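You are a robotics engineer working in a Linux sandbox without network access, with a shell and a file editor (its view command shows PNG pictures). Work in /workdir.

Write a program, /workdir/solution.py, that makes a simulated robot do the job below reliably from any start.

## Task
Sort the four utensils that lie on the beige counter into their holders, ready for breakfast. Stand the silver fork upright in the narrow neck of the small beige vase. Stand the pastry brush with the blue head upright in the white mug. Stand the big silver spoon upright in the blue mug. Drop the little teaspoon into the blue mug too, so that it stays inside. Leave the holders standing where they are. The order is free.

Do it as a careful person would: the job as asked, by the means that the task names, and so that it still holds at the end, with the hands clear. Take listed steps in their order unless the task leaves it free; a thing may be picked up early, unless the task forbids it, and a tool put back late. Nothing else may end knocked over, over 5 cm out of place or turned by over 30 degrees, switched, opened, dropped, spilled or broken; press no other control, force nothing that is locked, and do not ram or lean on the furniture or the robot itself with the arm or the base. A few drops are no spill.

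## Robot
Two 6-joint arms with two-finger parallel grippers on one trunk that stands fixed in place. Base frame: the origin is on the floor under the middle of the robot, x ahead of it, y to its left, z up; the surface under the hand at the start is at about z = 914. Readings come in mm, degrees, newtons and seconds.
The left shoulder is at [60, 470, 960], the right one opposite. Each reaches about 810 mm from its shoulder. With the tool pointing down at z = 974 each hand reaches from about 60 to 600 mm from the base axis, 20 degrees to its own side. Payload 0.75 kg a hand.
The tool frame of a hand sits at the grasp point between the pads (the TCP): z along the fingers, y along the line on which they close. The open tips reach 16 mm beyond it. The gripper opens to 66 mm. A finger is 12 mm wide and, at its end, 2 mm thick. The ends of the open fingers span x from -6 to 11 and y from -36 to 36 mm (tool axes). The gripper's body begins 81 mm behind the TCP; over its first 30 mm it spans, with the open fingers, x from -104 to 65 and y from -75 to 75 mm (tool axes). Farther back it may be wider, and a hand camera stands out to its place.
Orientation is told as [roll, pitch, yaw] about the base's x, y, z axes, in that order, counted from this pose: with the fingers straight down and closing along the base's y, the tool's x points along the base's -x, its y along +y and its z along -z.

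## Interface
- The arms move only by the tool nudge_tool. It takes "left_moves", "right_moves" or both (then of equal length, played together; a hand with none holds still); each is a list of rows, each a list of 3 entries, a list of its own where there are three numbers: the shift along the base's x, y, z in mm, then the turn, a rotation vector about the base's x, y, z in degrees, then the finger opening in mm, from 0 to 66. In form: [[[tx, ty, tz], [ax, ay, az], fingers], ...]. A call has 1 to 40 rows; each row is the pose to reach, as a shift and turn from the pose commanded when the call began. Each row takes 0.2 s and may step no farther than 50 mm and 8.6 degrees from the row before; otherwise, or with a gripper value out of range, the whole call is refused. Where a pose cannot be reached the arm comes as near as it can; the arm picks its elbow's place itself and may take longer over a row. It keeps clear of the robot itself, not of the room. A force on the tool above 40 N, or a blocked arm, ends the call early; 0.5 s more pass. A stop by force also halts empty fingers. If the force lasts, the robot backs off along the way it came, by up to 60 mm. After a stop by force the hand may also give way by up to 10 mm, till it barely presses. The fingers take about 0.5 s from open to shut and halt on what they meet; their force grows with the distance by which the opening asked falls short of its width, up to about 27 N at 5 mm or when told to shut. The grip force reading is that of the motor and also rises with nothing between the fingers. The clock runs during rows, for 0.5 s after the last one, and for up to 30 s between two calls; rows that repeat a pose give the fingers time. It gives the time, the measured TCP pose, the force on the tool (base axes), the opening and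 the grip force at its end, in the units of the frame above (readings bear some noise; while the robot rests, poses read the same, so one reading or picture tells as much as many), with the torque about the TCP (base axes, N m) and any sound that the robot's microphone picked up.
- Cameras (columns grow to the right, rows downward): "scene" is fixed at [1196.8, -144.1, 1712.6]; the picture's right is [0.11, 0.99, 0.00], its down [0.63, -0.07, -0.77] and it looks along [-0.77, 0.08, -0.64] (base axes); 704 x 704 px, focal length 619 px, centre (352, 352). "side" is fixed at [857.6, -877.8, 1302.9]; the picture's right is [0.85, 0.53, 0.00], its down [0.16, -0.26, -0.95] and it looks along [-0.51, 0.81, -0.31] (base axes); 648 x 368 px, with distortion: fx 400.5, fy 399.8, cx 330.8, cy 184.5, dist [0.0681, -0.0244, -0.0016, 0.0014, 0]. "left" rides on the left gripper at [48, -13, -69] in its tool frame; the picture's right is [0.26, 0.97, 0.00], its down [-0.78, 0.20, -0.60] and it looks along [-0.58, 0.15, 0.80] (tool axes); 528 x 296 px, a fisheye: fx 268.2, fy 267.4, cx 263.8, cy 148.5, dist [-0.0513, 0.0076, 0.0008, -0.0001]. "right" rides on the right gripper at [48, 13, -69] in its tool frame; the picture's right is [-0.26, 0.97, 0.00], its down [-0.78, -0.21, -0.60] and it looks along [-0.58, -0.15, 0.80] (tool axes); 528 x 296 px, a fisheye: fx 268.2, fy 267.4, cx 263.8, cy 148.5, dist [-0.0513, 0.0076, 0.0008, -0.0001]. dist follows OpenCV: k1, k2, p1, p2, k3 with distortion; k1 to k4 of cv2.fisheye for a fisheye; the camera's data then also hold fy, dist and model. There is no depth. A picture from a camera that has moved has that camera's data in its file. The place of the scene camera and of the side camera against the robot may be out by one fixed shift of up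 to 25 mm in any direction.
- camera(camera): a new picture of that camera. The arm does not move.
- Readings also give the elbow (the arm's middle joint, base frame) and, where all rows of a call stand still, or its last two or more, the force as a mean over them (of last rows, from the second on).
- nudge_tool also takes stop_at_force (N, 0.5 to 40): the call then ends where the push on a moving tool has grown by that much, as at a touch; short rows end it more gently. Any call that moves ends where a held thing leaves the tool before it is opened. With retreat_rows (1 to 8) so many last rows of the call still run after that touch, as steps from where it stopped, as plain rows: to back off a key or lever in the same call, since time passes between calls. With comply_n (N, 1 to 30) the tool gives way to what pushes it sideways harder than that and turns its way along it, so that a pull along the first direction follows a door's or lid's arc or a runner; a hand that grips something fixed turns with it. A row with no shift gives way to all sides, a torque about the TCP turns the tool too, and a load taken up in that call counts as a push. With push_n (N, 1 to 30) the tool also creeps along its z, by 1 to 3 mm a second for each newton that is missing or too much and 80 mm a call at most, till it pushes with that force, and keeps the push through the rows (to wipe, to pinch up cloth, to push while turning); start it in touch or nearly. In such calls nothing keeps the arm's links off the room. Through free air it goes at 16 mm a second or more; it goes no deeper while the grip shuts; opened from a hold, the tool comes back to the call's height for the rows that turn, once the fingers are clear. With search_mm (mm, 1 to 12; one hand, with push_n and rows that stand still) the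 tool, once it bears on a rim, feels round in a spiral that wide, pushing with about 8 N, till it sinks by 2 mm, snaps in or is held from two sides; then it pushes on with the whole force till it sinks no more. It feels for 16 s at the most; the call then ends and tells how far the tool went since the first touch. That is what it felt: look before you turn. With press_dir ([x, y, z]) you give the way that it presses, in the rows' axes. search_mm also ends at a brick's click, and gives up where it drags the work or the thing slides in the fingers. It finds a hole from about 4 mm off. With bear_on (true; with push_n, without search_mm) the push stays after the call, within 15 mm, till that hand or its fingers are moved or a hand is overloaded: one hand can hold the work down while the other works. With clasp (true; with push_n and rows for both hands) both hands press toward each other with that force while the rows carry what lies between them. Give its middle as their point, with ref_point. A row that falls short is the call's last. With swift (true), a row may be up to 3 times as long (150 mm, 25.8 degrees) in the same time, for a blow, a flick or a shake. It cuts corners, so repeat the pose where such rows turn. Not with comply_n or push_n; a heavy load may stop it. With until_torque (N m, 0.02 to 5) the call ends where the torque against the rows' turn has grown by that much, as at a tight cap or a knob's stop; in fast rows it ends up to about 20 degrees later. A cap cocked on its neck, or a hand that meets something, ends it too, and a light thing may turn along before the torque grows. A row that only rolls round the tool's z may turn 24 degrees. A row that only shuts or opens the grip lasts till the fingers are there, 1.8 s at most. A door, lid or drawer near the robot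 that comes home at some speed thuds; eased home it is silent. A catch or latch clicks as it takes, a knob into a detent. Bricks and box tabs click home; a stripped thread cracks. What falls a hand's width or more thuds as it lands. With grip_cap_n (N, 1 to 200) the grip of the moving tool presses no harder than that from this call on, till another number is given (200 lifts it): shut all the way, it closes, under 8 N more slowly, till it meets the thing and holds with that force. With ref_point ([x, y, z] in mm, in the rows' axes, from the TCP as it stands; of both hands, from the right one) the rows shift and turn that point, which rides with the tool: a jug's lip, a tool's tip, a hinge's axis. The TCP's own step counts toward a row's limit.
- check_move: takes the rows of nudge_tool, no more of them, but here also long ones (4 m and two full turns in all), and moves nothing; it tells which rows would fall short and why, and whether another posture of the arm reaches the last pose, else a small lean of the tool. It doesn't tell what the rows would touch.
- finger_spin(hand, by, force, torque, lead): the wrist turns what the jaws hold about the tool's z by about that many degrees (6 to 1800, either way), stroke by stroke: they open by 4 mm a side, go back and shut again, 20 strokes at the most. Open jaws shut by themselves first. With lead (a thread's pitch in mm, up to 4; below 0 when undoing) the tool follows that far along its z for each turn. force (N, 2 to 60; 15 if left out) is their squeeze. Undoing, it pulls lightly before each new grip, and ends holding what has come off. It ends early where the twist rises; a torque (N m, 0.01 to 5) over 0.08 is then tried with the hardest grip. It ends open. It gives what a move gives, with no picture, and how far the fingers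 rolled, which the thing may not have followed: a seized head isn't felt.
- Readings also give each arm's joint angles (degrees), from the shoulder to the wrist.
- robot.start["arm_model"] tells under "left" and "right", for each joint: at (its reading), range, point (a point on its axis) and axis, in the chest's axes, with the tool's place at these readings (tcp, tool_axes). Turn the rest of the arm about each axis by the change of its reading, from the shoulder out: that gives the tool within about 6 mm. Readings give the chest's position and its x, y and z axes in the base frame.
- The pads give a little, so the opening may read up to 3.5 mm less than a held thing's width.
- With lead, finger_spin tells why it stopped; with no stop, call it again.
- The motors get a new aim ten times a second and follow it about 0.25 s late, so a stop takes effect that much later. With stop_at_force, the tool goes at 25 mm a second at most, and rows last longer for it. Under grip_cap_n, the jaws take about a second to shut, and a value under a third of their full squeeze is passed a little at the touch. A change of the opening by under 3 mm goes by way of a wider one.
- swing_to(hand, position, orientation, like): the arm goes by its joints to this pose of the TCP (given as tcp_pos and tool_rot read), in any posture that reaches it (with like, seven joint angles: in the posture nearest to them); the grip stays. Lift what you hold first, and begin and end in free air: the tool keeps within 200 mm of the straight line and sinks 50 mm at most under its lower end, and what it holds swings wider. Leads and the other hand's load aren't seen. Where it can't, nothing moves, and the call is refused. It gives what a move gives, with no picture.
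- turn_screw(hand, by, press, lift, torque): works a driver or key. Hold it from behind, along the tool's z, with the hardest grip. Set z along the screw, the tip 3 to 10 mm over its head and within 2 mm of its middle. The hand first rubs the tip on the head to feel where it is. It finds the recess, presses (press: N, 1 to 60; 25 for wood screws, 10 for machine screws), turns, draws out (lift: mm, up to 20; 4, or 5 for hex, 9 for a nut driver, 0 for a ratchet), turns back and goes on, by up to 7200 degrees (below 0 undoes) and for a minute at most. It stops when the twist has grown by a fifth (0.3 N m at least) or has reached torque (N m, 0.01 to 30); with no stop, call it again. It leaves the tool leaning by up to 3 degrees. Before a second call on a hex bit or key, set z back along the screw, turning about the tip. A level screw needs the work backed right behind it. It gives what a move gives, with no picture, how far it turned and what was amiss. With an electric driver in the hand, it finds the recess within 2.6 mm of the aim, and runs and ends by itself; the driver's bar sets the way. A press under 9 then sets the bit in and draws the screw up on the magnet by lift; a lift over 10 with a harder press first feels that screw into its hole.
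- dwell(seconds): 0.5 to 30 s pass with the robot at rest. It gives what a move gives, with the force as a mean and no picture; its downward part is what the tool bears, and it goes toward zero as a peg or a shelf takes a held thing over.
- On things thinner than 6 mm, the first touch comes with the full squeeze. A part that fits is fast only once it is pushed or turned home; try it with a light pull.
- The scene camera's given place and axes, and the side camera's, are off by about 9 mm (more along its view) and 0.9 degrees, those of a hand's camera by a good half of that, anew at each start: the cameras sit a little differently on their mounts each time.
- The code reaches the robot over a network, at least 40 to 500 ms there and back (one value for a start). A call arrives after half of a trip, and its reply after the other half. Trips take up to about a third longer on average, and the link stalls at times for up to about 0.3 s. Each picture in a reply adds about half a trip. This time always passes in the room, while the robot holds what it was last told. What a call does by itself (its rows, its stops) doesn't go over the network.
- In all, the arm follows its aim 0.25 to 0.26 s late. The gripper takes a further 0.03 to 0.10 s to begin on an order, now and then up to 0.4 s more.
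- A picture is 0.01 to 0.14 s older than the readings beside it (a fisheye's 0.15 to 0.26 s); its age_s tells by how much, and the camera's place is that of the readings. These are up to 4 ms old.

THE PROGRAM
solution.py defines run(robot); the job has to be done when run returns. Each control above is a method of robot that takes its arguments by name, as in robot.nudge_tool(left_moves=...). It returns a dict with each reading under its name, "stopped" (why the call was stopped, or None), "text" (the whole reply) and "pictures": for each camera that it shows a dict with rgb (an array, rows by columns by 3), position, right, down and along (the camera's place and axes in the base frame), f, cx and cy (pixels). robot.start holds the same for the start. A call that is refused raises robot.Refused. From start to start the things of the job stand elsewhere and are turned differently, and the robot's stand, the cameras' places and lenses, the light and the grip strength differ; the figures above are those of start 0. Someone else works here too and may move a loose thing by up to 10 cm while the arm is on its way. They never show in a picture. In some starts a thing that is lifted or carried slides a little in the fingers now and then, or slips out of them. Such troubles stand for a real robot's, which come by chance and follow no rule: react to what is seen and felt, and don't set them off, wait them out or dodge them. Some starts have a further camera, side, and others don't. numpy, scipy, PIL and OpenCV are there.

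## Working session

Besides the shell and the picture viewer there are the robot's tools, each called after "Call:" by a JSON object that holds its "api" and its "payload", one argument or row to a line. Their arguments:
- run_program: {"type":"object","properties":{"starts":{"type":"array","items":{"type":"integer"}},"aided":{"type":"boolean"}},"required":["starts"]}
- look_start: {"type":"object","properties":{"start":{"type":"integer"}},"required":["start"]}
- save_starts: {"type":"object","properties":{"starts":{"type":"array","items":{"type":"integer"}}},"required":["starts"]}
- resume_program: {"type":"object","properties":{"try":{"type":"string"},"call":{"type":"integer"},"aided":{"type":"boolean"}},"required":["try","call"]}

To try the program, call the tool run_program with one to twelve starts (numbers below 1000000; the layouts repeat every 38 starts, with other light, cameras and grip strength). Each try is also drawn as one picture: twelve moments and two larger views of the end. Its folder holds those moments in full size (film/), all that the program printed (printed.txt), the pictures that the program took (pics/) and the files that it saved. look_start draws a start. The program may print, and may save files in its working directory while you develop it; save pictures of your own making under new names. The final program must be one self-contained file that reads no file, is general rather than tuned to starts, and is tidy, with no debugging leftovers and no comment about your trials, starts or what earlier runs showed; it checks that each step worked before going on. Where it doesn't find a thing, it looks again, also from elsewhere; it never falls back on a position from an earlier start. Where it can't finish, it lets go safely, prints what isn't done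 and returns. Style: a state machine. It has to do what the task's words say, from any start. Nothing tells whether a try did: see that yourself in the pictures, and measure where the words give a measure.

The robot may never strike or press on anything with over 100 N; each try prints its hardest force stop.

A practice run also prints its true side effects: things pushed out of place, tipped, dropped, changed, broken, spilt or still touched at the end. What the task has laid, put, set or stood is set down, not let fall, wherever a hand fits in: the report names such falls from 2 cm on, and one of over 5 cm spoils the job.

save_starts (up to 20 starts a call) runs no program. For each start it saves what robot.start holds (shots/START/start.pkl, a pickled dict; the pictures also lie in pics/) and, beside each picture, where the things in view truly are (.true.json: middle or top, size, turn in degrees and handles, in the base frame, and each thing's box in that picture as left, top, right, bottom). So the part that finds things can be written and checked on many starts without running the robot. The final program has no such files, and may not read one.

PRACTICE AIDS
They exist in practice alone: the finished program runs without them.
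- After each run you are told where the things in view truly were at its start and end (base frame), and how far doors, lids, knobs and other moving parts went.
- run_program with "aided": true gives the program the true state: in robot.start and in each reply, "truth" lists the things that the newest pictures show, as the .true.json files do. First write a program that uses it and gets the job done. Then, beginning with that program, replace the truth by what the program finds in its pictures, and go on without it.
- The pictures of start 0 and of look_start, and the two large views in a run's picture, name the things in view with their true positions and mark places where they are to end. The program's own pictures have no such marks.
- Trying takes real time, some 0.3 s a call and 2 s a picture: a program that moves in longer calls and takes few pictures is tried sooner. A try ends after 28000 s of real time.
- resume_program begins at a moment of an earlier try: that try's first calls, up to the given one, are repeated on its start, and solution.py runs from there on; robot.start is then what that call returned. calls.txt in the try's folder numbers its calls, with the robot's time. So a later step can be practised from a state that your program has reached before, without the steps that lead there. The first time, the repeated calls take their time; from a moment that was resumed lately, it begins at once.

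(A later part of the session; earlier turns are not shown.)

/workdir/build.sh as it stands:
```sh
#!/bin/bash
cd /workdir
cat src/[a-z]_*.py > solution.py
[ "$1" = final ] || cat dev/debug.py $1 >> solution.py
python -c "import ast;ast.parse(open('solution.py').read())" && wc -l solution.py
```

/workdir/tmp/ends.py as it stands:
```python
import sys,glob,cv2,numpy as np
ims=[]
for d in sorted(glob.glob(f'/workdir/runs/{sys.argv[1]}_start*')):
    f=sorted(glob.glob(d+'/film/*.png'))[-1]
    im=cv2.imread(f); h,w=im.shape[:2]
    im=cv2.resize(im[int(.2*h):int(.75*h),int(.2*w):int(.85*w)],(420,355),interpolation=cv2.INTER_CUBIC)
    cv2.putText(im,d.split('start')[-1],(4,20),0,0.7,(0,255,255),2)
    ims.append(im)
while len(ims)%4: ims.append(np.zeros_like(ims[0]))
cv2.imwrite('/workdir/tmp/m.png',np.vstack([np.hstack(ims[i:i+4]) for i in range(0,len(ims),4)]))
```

```bash
cd /workdir && ./build.sh final && cp solution.py tmp/final_047.py && rm -rf tmp/src_047 && cp -r src tmp/src_047 && awk 'length>120' solution.py; grep -cE "practice|pickle|truth" solution.py; diff tmp/final_044.py solution.py
```

```text
2094 solution.py
0
1119a1120
>         overhanging = lying.apply(UTENSILS[name].spine(options[0]))[:, 0] < table.edge + 8
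1122c1123
<             cost += abs(neck - options[0]) / 60 + CHANCES.uniform(0, 0.5 * retries, len(cost))
---
>             cost += abs(neck - options[0]) / 60 + 20 * overhanging + CHANCES.uniform(0, 0.5 * retries, len(cost))
1530c1531
<         self.unseen, self.tumbled, self.abandoned = set(), set(), set()
---
>         self.unseen, self.tumbled, self.abandoned, self.glimpses = set(), set(), set(), {}
1537c1538
<             if stuck and state not in (self.choose, self.inspect, self.search):
---
>             if stuck and state not in (self.choose, self.inspect, self.search, self.peer):
1583a1585,1587
>     def look_from_above(self, hand, spot, height):
>         return self.look_at(hand, spot[None], lambda outward, far: abs(far - height) / 100 - 3 * outward[:, 2])
> 
1661c1665,1666
<         table = self.table
---
>         """Record the missing things that these views show clearly, and where they may show others."""
>         table, self.glimpses = self.table, {}
1672a1678,1679
>                 elif found[name].quality > CHANCE:
>                     self.glimpses[name] = on_counter(place_of(name, found[name].pose)[:2])
1766c1773,1774
<         views = self.body.look("scene")
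---
>         views, count = self.body.look("scene"), max(self.searches.values())
>         x = (620.0, 520.0, 520.0, 380.0)[count % 4]
1768,1770c1776,1777
<             for y in (40.0, 330.0, 600.0)[:1 + max(self.searches.values())]:
<                 spot = on_counter(CHANCES.normal([520.0, y * SIDE[hand]], 50.0))
<                 if self.look_at(hand, spot[None], lambda outward, far: abs(far - 400) / 100 - 3 * outward[:, 2]):
---
>             for y in (40.0, 330.0, 600.0)[:1 + count]:
>                 if self.look_from_above(hand, on_counter(CHANCES.normal([x, y * SIDE[hand]], 50.0)), 400.0):
1775a1783,1793
>         return self.peer
> 
>     def peer(self):
>         """Look from close above at each place where a missing utensil may have been glimpsed."""
>         for spot in list(self.glimpses.values()):
>             hand = min(HANDS, key=lambda hand: norm(spot - SHOULDER[hand]))
>             if self.look_from_above(hand, spot, 260.0):
>                 views = self.body.look("scene", hand)
>                 self.body.learn(views)
>                 self.find_missing(views)
>             self.go_home(hand)
```

Call:
{"api": "run_program", "payload": {
  "starts": [627,629,630,631,633,634,635,636,637,638,639,649]
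}}

```text
start 627: the program ran to its end; ended at 521 s after 240 calls; force stops 0; side effects: none; picture: runs/047_start627/film.png
truly, at the start (base frame, mm): spoon middle [496.0, 261.0, 923.0], turned 0.0 degrees; mug middle [513.0, 26.0, 961.0], turned -25.0 degrees; fork middle [453.0, -400.0, 925.0], turned -73.0 degrees; small vase middle [645.0, -69.0, 959.0], turned -123.0 degrees; pastry brush middle [372.0, -196.0, 920.0], turned -172.0 degrees; mug middle [361.0, -86.0, 961.0], turned -15.0 degrees; teaspoon middle [321.0, 285.0, 921.0], turned 102.0 degrees
truly, at the end (base frame, mm): spoon middle [496.0, 64.0, 1014.0], turned -84.0 degrees; mug middle [513.0, 26.0, 961.0], turned -25.0 degrees; fork middle [640.0, -88.0, 1013.0], turned -112.0 degrees; small vase middle [645.0, -69.0, 959.0], turned -123.0 degrees; pastry brush middle [343.0, -114.0, 1023.0], turned -87.0 degrees; mug middle [361.0, -86.0, 961.0], turned -15.0 degrees; teaspoon middle [521.0, 24.0, 987.0], turned -180.0 degrees
truly, parts that move: utensil drawer slides from 0 (shut) to 380 (open) mm: 0 at the start, 0 to 0 on the way, 0 at the end; dial turns from 0 (shut) to 355 (open) degrees: 0 at the start, 0 to 0 on the way, 0 at the end; cutlery drawer slides from 0 (shut) to 380 (open) mm: 0 at the start, 0 to 0 on the way, 0 at the end
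Interrupted in grasp: stopped in row 9 (left hand): the held thing left the tool; the commanded pose is now the measured one

start 629: the program ran to its end; ended at 520 s after 227 calls; force stops 0; side effects: none; picture: runs/047_start629/film.png
truly, at the start (base frame, mm): spoon middle [447.0, 184.0, 923.0], turned -2.0 degrees; mug middle [426.0, 67.0, 961.0], turned -172.0 degrees; fork middle [341.0, -300.0, 925.0], turned -130.0 degrees; small vase middle [652.0, -94.0, 959.0], turned 93.0 degrees; pastry brush middle [450.0, -171.0, 920.0], turned 0.0 degrees; mug middle [485.0, -69.0, 961.0], turned 122.0 degrees; teaspoon middle [452.0, 276.0, 921.0], turned -29.0 degrees
truly, at the end (base frame, mm): spoon middle [447.0, 100.0, 1013.0], turned -87.0 degrees; mug middle [426.0, 67.0, 961.0], turned -172.0 degrees; fork middle [641.0, -85.0, 1010.0], turned 133.0 degrees; small vase middle [652.0, -97.0, 959.0], turned 93.0 degrees; pastry brush middle [461.0, -80.0, 1024.0], turned 169.0 degrees; mug middle [485.0, -69.0, 961.0], turned 122.0 degrees; teaspoon middle [420.0, 55.0, 988.0], turned 29.0 degrees
truly, parts that move: dial turns from 0 (shut) to 355 (open) degrees: 0 at the start, 0 to 0 on the way, 0 at the end; utensil drawer slides from 0 (shut) to 380 (open) mm: 0 at the start, 0 to 0 on the way, 0 at the end; cutlery drawer slides from 0 (shut) to 380 (open) mm: 0 at the start, 0 to 0 on the way, 0 at the end
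Interrupted in grasp: stopped in row 9 (left hand): the held thing left the tool; the commanded pose is now the measured one

start 630: the program ran to its end; ended at 367 s after 201 calls; force stops 0; side effects: none; picture: runs/047_start630/film.png
truly, at the start (base frame, mm): spoon middle [507.0, 164.0, 923.0], turned 73.0 degrees; mug middle [320.0, -14.0, 961.0], turned 178.0 degrees; fork middle [379.0, -404.0, 925.0], turned -41.0 degrees; small vase middle [467.0, -10.0, 959.0], turned 174.0 degrees; pastry brush middle [361.0, -201.0, 920.0], turned 169.0 degrees; mug middle [348.0, -110.0, 961.0], turned 180.0 degrees; teaspoon middle [393.0, 243.0, 921.0], turned 51.0 degrees
truly, at the end (base frame, mm): spoon middle [352.0, 12.0, 1014.0], turned -129.0 degrees; mug middle [320.0, -14.0, 961.0], turned 178.0 degrees; fork middle [466.0, -29.0, 1015.0], turned -106.0 degrees; small vase middle [467.0, -10.0, 959.0], turned 174.0 degrees; pastry brush middle [360.0, -78.0, 1024.0], turned 103.0 degrees; mug middle [348.0, -110.0, 961.0], turned 180.0 degrees; teaspoon middle [344.0, -40.0, 987.0], turned 115.0 degrees; cutlery drawer middle [486.0, 422.0, 751.0], slid to 0.0 (shut 0.0, open 380.0)
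truly, parts that move: dial turns from 0 (shut) to 355 (open) degrees: 0 at the start, 0 to 0 on the way, 0 at the end; utensil drawer slides from 0 (shut) to 380 (open) mm: 0 at the start, 0 to 0 on the way, 0 at the end; cutlery drawer slides from 0 (shut) to 380 (open) mm: 0 at the start, 0 to 0 on the way, 0 at the end

start 631: the program ran to its end; ended at 449 s after 215 calls; force stops 0; side effects: none; picture: runs/047_start631/film.png
truly, at the start (base frame, mm): spoon middle [450.0, 204.0, 923.0], turned 0.0 degrees; mug middle [330.0, 93.0, 961.0], turned -170.0 degrees; fork middle [381.0, -288.0, 925.0], turned 40.0 degrees; small vase middle [485.0, 114.0, 959.0], turned -128.0 degrees; pastry brush middle [474.0, -140.0, 920.0], turned -5.0 degrees; mug middle [420.0, -34.0, 961.0], turned -38.0 degrees; teaspoon middle [465.0, 316.0, 921.0], turned 158.0 degrees
truly, at the end (base frame, mm): spoon middle [352.0, 126.0, 1013.0], turned -102.0 degrees; mug middle [330.0, 93.0, 961.0], turned -170.0 degrees; fork middle [498.0, 124.0, 1010.0], turned 30.0 degrees; small vase middle [485.0, 114.0, 959.0], turned -128.0 degrees; pastry brush middle [372.0, -22.0, 1023.0], turned 179.0 degrees; mug middle [420.0, -34.0, 961.0], turned -38.0 degrees; teaspoon middle [368.0, 76.0, 988.0], turned 179.0 degrees; cutlery drawer middle [486.0, 472.0, 751.0], slid to 0.0 (shut 0.0, open 380.0); towel drawer middle [486.0, -543.0, 751.0], slid to 0.0 (shut 0.0, open 380.0)
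truly, parts that move: dial turns from 0 (shut) to 355 (open) degrees: 0 at the start, 0 to 0 on the way, 0 at the end; utensil drawer slides from 0 (shut) to 380 (open) mm: 0 at the start, 0 to 0 on the way, 0 at the end; cutlery drawer slides from 0 (shut) to 380 (open) mm: 0 at the start, 0 to 0 on the way, 0 at the end; towel drawer slides from 0 (shut) to 380 (open) mm: 0 at the start, 0 to 0 on the way, 0 at the end

start 633: the program ran to its end; ended at 386 s after 179 calls; force stops 0; side effects: none; picture: runs/047_start633/film.png
truly, at the start (base frame, mm): spoon middle [461.0, 217.0, 923.0], turned -43.0 degrees; mug middle [291.0, 153.0, 961.0], turned -86.0 degrees; fork middle [386.0, -167.0, 925.0], turned -148.0 degrees; small vase middle [613.0, -2.0, 959.0], turned 140.0 degrees; pastry brush middle [440.0, -60.0, 920.0], turned -4.0 degrees; mug middle [473.0, 54.0, 961.0], turned -39.0 degrees; teaspoon middle [476.0, 422.0, 921.0], turned -73.0 degrees; dial middle [680.0, 200.0, 962.0], turned to 0.0 degrees (shut 0.0, open 355.0)
truly, at the end (base frame, mm): spoon middle [305.0, 197.0, 1013.0], turned -112.0 degrees; mug middle [291.0, 153.0, 961.0], turned -86.0 degrees; fork middle [600.0, -12.0, 1016.0], turned 169.0 degrees; small vase middle [613.0, -2.0, 959.0], turned 140.0 degrees; pastry brush middle [427.0, 54.0, 1023.0], turned -160.0 degrees; mug middle [473.0, 54.0, 961.0], turned -39.0 degrees; teaspoon middle [305.0, 152.0, 986.0], turned 159.0 degrees
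truly, parts that move: dial turns from 0 (shut) to 355 (open) degrees: 0 at the start, 0 to 0 on the way, 0 at the end; cutlery drawer slides from 0 (shut) to 380 (open) mm: 0 at the start, 0 to 0 on the way, 0 at the end

start 634: the program ran to its end; ended at 558 s after 248 calls; force stops 0; side effects: none; picture: runs/047_start634/film.png
truly, at the start (base frame, mm): spoon middle [565.0, 67.0, 923.0], turned -167.0 degrees; mug middle [659.0, -51.0, 961.0], turned 88.0 degrees; fork middle [644.0, -454.0, 925.0], turned 75.0 degrees; small vase middle [678.0, -172.0, 959.0], turned -100.0 degrees; pastry brush middle [700.0, -293.0, 920.0], turned -5.0 degrees; mug middle [514.0, -159.0, 961.0], turned 109.0 degrees; teaspoon middle [529.0, 261.0, 921.0], turned -86.0 degrees
truly, at the end (base frame, mm): spoon middle [648.0, -98.0, 1014.0], turned 70.0 degrees; mug middle [659.0, -51.0, 961.0], turned 88.0 degrees; fork middle [675.0, -191.0, 1008.0], turned -100.0 degrees; small vase middle [678.0, -172.0, 959.0], turned -100.0 degrees; pastry brush middle [515.0, -209.0, 1023.0], turned -95.0 degrees; mug middle [514.0, -159.0, 961.0], turned 109.0 degrees; teaspoon middle [645.0, -45.0, 988.0], turned -62.0 degrees
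truly, parts that move: dial turns from 0 (shut) to 355 (open) degrees: 0 at the start, 0 to 0 on the way, 0 at the end

start 635: the program ran to its end; ended at 471 s after 241 calls; force stops 0; side effects: none; picture: runs/047_start635/film.png
truly, at the start (base frame, mm): spoon middle [469.0, 214.0, 923.0], turned 177.0 degrees; mug middle [621.0, -16.0, 961.0], turned -12.0 degrees; fork middle [555.0, -419.0, 925.0], turned 132.0 degrees; small vase middle [680.0, -118.0, 959.0], turned -105.0 degrees; pastry brush middle [384.0, -285.0, 920.0], turned -94.0 degrees; mug middle [407.0, -37.0, 961.0], turned 21.0 degrees; teaspoon middle [624.0, 187.0, 921.0], turned 89.0 degrees
truly, at the end (base frame, mm): spoon middle [590.0, 16.0, 1013.0], turned -68.0 degrees; mug middle [621.0, -16.0, 961.0], turned -11.0 degrees; fork middle [671.0, -132.0, 1016.0], turned -164.0 degrees; small vase middle [680.0, -118.0, 959.0], turned -105.0 degrees; pastry brush middle [357.0, -44.0, 1023.0], turned 176.0 degrees; mug middle [407.0, -37.0, 961.0], turned 21.0 degrees; teaspoon middle [585.0, -31.0, 987.0], turned 32.0 degrees
truly, parts that move: dial turns from 0 (shut) to 355 (open) degrees: 0 at the start, 0 to 0 on the way, 0 at the end; utensil drawer slides from 0 (shut) to 380 (open) mm: 0 at the start, 0 to 0 on the way, 0 at the end; towel drawer slides from 0 (shut) to 380 (open) mm: 0 at the start, 0 to 0 on the way, 0 at the end
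Interrupted in grasp: stopped in row 7 (left hand): the held thing left the tool; the commanded pose is now the measured one

start 636: the program ran to its end; ended at 472 s after 235 calls; force stops 0; side effects: none; picture: runs/047_start636/film.png
truly, at the start (base frame, mm): spoon middle [471.0, 180.0, 923.0], turned 81.0 degrees; mug middle [454.0, 10.0, 961.0], turned 180.0 degrees; fork middle [555.0, -350.0, 925.0], turned 125.0 degrees; small vase middle [624.0, 40.0, 959.0], turned 46.0 degrees; pastry brush middle [492.0, -220.0, 920.0], turned 0.0 degrees; mug middle [454.0, -117.0, 961.0], turned 140.0 degrees; teaspoon middle [395.0, 304.0, 921.0], turned 86.0 degrees
truly, at the end (base frame, mm): spoon middle [479.0, 40.0, 1013.0], turned -104.0 degrees; mug middle [454.0, 10.0, 961.0], turned 180.0 degrees; fork middle [618.0, 22.0, 1008.0], turned -109.0 degrees; small vase middle [624.0, 40.0, 959.0], turned 46.0 degrees; pastry brush middle [462.0, -97.0, 1024.0], turned 99.0 degrees; mug middle [454.0, -117.0, 961.0], turned 140.0 degrees; teaspoon middle [472.0, -17.0, 989.0], turned 74.0 degrees; cutlery drawer middle [486.0, 422.0, 751.0], slid to 0.0 (shut 0.0, open 380.0)
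truly, parts that move: dial turns from 0 (shut) to 355 (open) degrees: 0 at the start, 0 to 0 on the way, 0 at the end; utensil drawer slides from 0 (shut) to 380 (open) mm: 0 at the start, 0 to 0 on the way, 0 at the end; cutlery drawer slides from 0 (shut) to 380 (open) mm: 0 at the start, 0 to 0 on the way, 0 at the end

start 637: the program ran to its end; ended at 504 s after 234 calls; force stops 0; side effects: none; picture: runs/047_start637/film.png
truly, at the start (base frame, mm): spoon middle [438.0, 171.0, 923.0], turned 0.0 degrees; mug middle [412.0, 98.0, 961.0], turned 180.0 degrees; fork middle [523.0, -253.0, 925.0], turned -26.0 degrees; small vase middle [549.0, 87.0, 959.0], turned 19.0 degrees; pastry brush middle [410.0, -140.0, 920.0], turned 173.0 degrees; mug middle [375.0, -10.0, 961.0], turned -161.0 degrees; teaspoon middle [482.0, 263.0, 921.0], turned 151.0 degrees
truly, at the end (base frame, mm): spoon middle [427.0, 128.0, 1013.0], turned -81.0 degrees; mug middle [412.0, 98.0, 961.0], turned 180.0 degrees; fork middle [545.0, 69.0, 1008.0], turned -104.0 degrees; small vase middle [549.0, 87.0, 959.0], turned 19.0 degrees; pastry brush middle [410.0, -31.0, 1023.0], turned -64.0 degrees; mug middle [375.0, -10.0, 961.0], turned -161.0 degrees; teaspoon middle [450.0, 84.0, 987.0], turned 178.0 degrees
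truly, parts that move: dial turns from 0 (shut) to 355 (open) degrees: 0 at the start, 0 to 0 on the way, 0 at the end; utensil drawer slides from 0 (shut) to 380 (open) mm: 0 at the start, 0 to 0 on the way, 0 at the end; cutlery drawer slides from 0 (shut) to 380 (open) mm: 0 at the start, 0 to 0 on the way, 0 at the end
Interrupted in grasp: stopped in row 1 (left hand): the held thing left the tool; the commanded pose is now the measured one

start 638: the program ran to its end; ended at 465 s after 205 calls; force stops 0; side effects: none; picture: runs/047_start638/film.png
truly, at the start (base frame, mm): spoon middle [355.0, 97.0, 923.0], turned -179.0 degrees; mug middle [412.0, 21.0, 961.0], turned 180.0 degrees; fork middle [462.0, -336.0, 925.0], turned 65.0 degrees; small vase middle [590.0, -42.0, 959.0], turned -162.0 degrees; pastry brush middle [477.0, -195.0, 920.0], turned 171.0 degrees; mug middle [391.0, -83.0, 961.0], turned 173.0 degrees; teaspoon middle [592.0, 208.0, 921.0], turned 50.0 degrees
truly, at the end (base frame, mm): spoon middle [403.0, 35.0, 1014.0], turned -50.0 degrees; mug middle [412.0, 21.0, 961.0], turned 180.0 degrees; fork middle [594.0, -27.0, 1010.0], turned 74.0 degrees; small vase middle [590.0, -42.0, 959.0], turned -162.0 degrees; pastry brush middle [419.0, -117.0, 1023.0], turned -77.0 degrees; mug middle [391.0, -83.0, 961.0], turned 173.0 degrees; teaspoon middle [428.0, -2.0, 986.0], turned 60.0 degrees; towel drawer middle [486.0, -393.0, 751.0], slid to 0.0 (shut 0.0, open 380.0)
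truly, parts that move: dial turns from 0 (shut) to 355 (open) degrees: 0 at the start, 0 to 0 on the way, 0 at the end; utensil drawer slides from 0 (shut) to 380 (open) mm: 0 at the start, 0 to 0 on the way, 0 at the end; towel drawer slides from 0 (shut) to 380 (open) mm: 0 at the start, 0 to 0 on the way, 0 at the end

start 639: the program ran to its end; ended at 389 s after 199 calls; force stops 0; side effects: none; picture: runs/047_start639/film.png
truly, at the start (base frame, mm): spoon middle [599.0, 188.0, 923.0], turned 12.0 degrees; mug middle [462.0, 76.0, 961.0], turned 180.0 degrees; fork middle [457.0, -322.0, 925.0], turned -123.0 degrees; small vase middle [579.0, -4.0, 959.0], turned -33.0 degrees; pastry brush middle [374.0, -115.0, 920.0], turned -106.0 degrees; mug middle [474.0, -50.0, 961.0], turned -92.0 degrees; teaspoon middle [531.0, 325.0, 921.0], turned -8.0 degrees
truly, at the end (base frame, mm): spoon middle [495.0, 102.0, 1013.0], turned -117.0 degrees; mug middle [462.0, 76.0, 961.0], turned 180.0 degrees; fork middle [572.0, -22.0, 1009.0], turned -98.0 degrees; small vase middle [579.0, -4.0, 959.0], turned -33.0 degrees; pastry brush middle [441.0, -31.0, 1023.0], turned 179.0 degrees; mug middle [474.0, -50.0, 961.0], turned -91.0 degrees; teaspoon middle [454.0, 66.0, 988.0], turned 17.0 degrees
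truly, parts that move: dial turns from 0 (shut) to 355 (open) degrees: 0 at the start, 0 to 0 on the way, 0 at the end; utensil drawer slides from 0 (shut) to 380 (open) mm: 0 at the start, 0 to 0 on the way, 0 at the end; cutlery drawer slides from 0 (shut) to 380 (open) mm: 0 at the start, 0 to 0 on the way, 0 at the end

start 649: the program ran to its end; ended at 398 s after 206 calls; force stops 0; side effects: none; picture: runs/047_start649/film.png
truly, at the start (base frame, mm): spoon middle [583.0, 214.0, 923.0], turned 101.0 degrees; mug middle [407.0, 141.0, 961.0], turned 122.0 degrees; fork middle [430.0, -285.0, 925.0], turned -179.0 degrees; small vase middle [580.0, 58.0, 959.0], turned -95.0 degrees; pastry brush middle [513.0, -177.0, 920.0], turned -156.0 degrees; mug middle [438.0, -20.0, 961.0], turned -18.0 degrees; teaspoon middle [337.0, 328.0, 921.0], turned -28.0 degrees
truly, at the end (base frame, mm): spoon middle [387.0, 126.0, 1013.0], turned 0.0 degrees; mug middle [407.0, 141.0, 961.0], turned 122.0 degrees; fork middle [564.0, 56.0, 1010.0], turned -179.0 degrees; small vase middle [580.0, 58.0, 959.0], turned -95.0 degrees; pastry brush middle [413.0, 18.0, 1023.0], turned 102.0 degrees; mug middle [438.0, -20.0, 961.0], turned -18.0 degrees; teaspoon middle [429.0, 103.0, 987.0], turned 101.0 degrees; cutlery drawer middle [486.0, 472.0, 751.0], slid to 0.0 (shut 0.0, open 380.0)
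truly, parts that move: dial turns from 0 (shut) to 355 (open) degrees: 0 at the start, 0 to 0 on the way, 0 at the end; utensil drawer slides from 0 (shut) to 380 (open) mm: 0 at the start, 0 to 0 on the way, 0 at the end; cutlery drawer slides from 0 (shut) to 380 (open) mm: 0 at the start, 0 to 0 on the way, 0 at the end
```

```bash
cd /workdir && cmp solution.py runs/047_start649/solution.py && echo "solution.py is the tested file" && sed -i 's/int(.2\*h):int(.75\*h)/int(.27*h):int(.88*h)/' tmp/ends.py && python tmp/ends.py 047 && grep -H . runs/047_*/printed.txt | cut -c1-140
```

```text
solution.py is the tested file
runs/047_start627/printed.txt:Interrupted in grasp: stopped in row 9 (left hand): the held thing left the tool; the commanded pose is now th
runs/047_start629/printed.txt:Interrupted in grasp: stopped in row 9 (left hand): the held thing left the tool; the commanded pose is now th
runs/047_start635/printed.txt:Interrupted in grasp: stopped in row 7 (left hand): the held thing left the tool; the commanded pose is now th
runs/047_start637/printed.txt:Interrupted in grasp: stopped in row 1 (left hand): the held thing left the tool; the commanded pose is now th
```

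View /workdir/tmp/m.png

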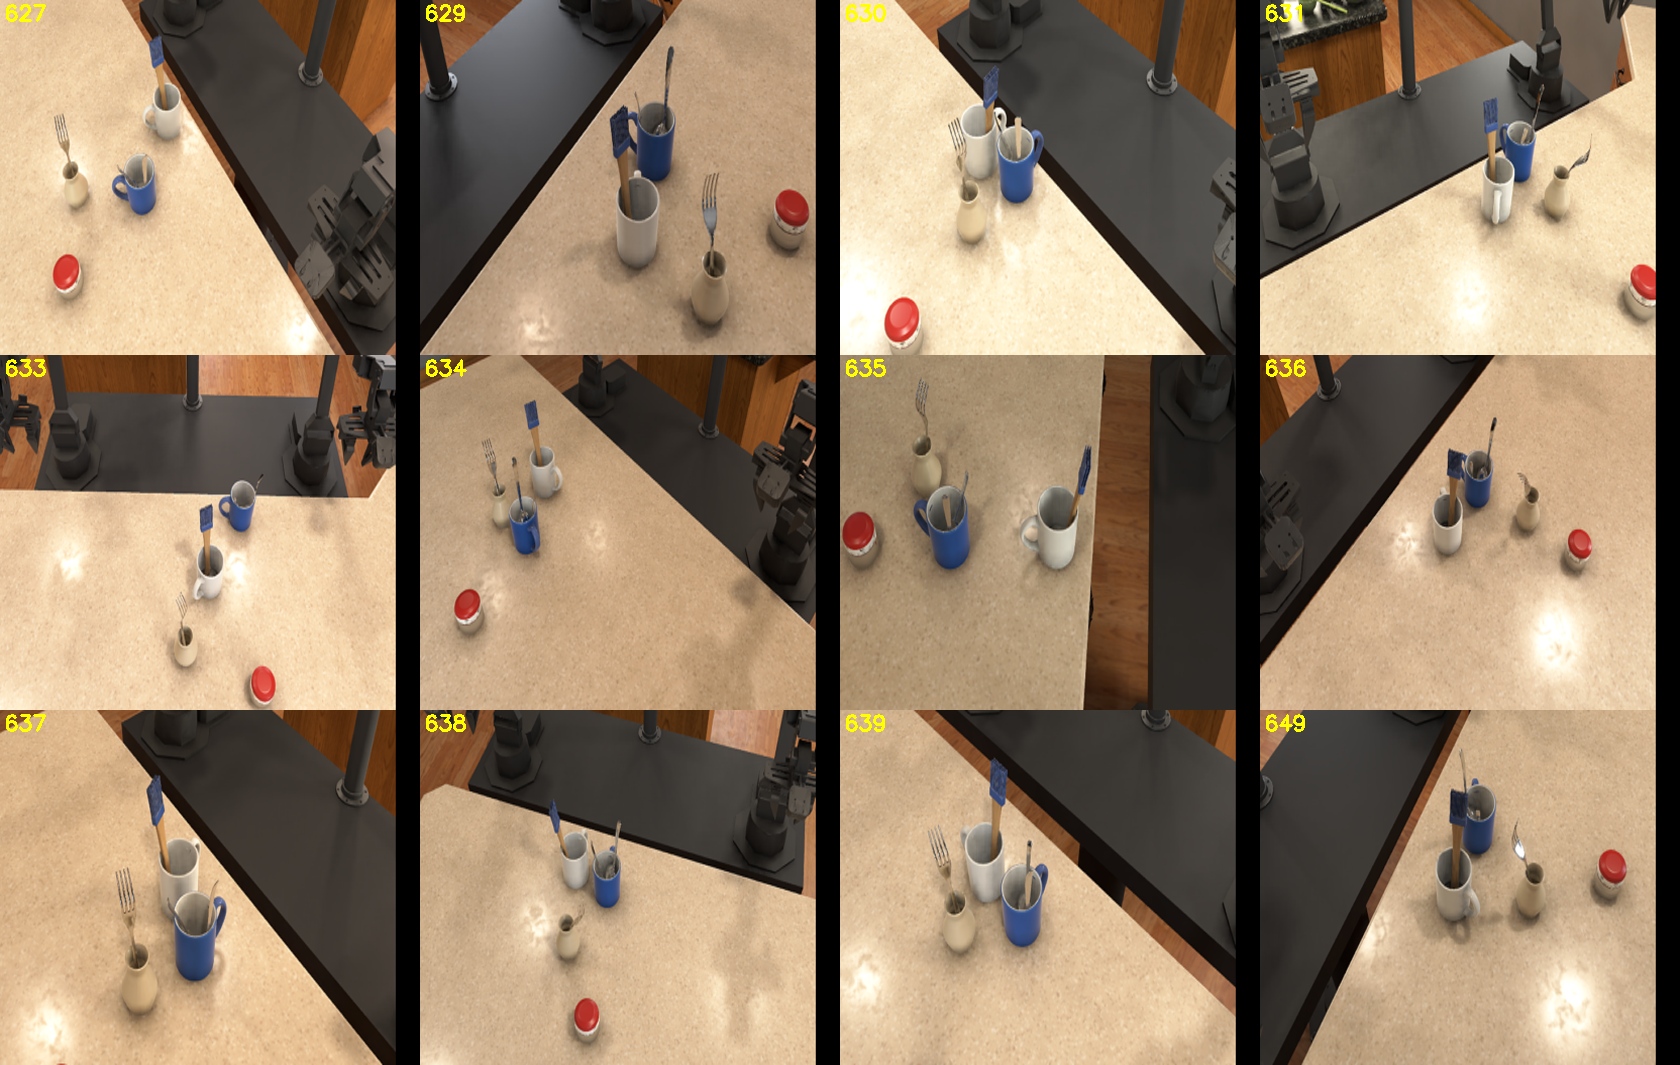

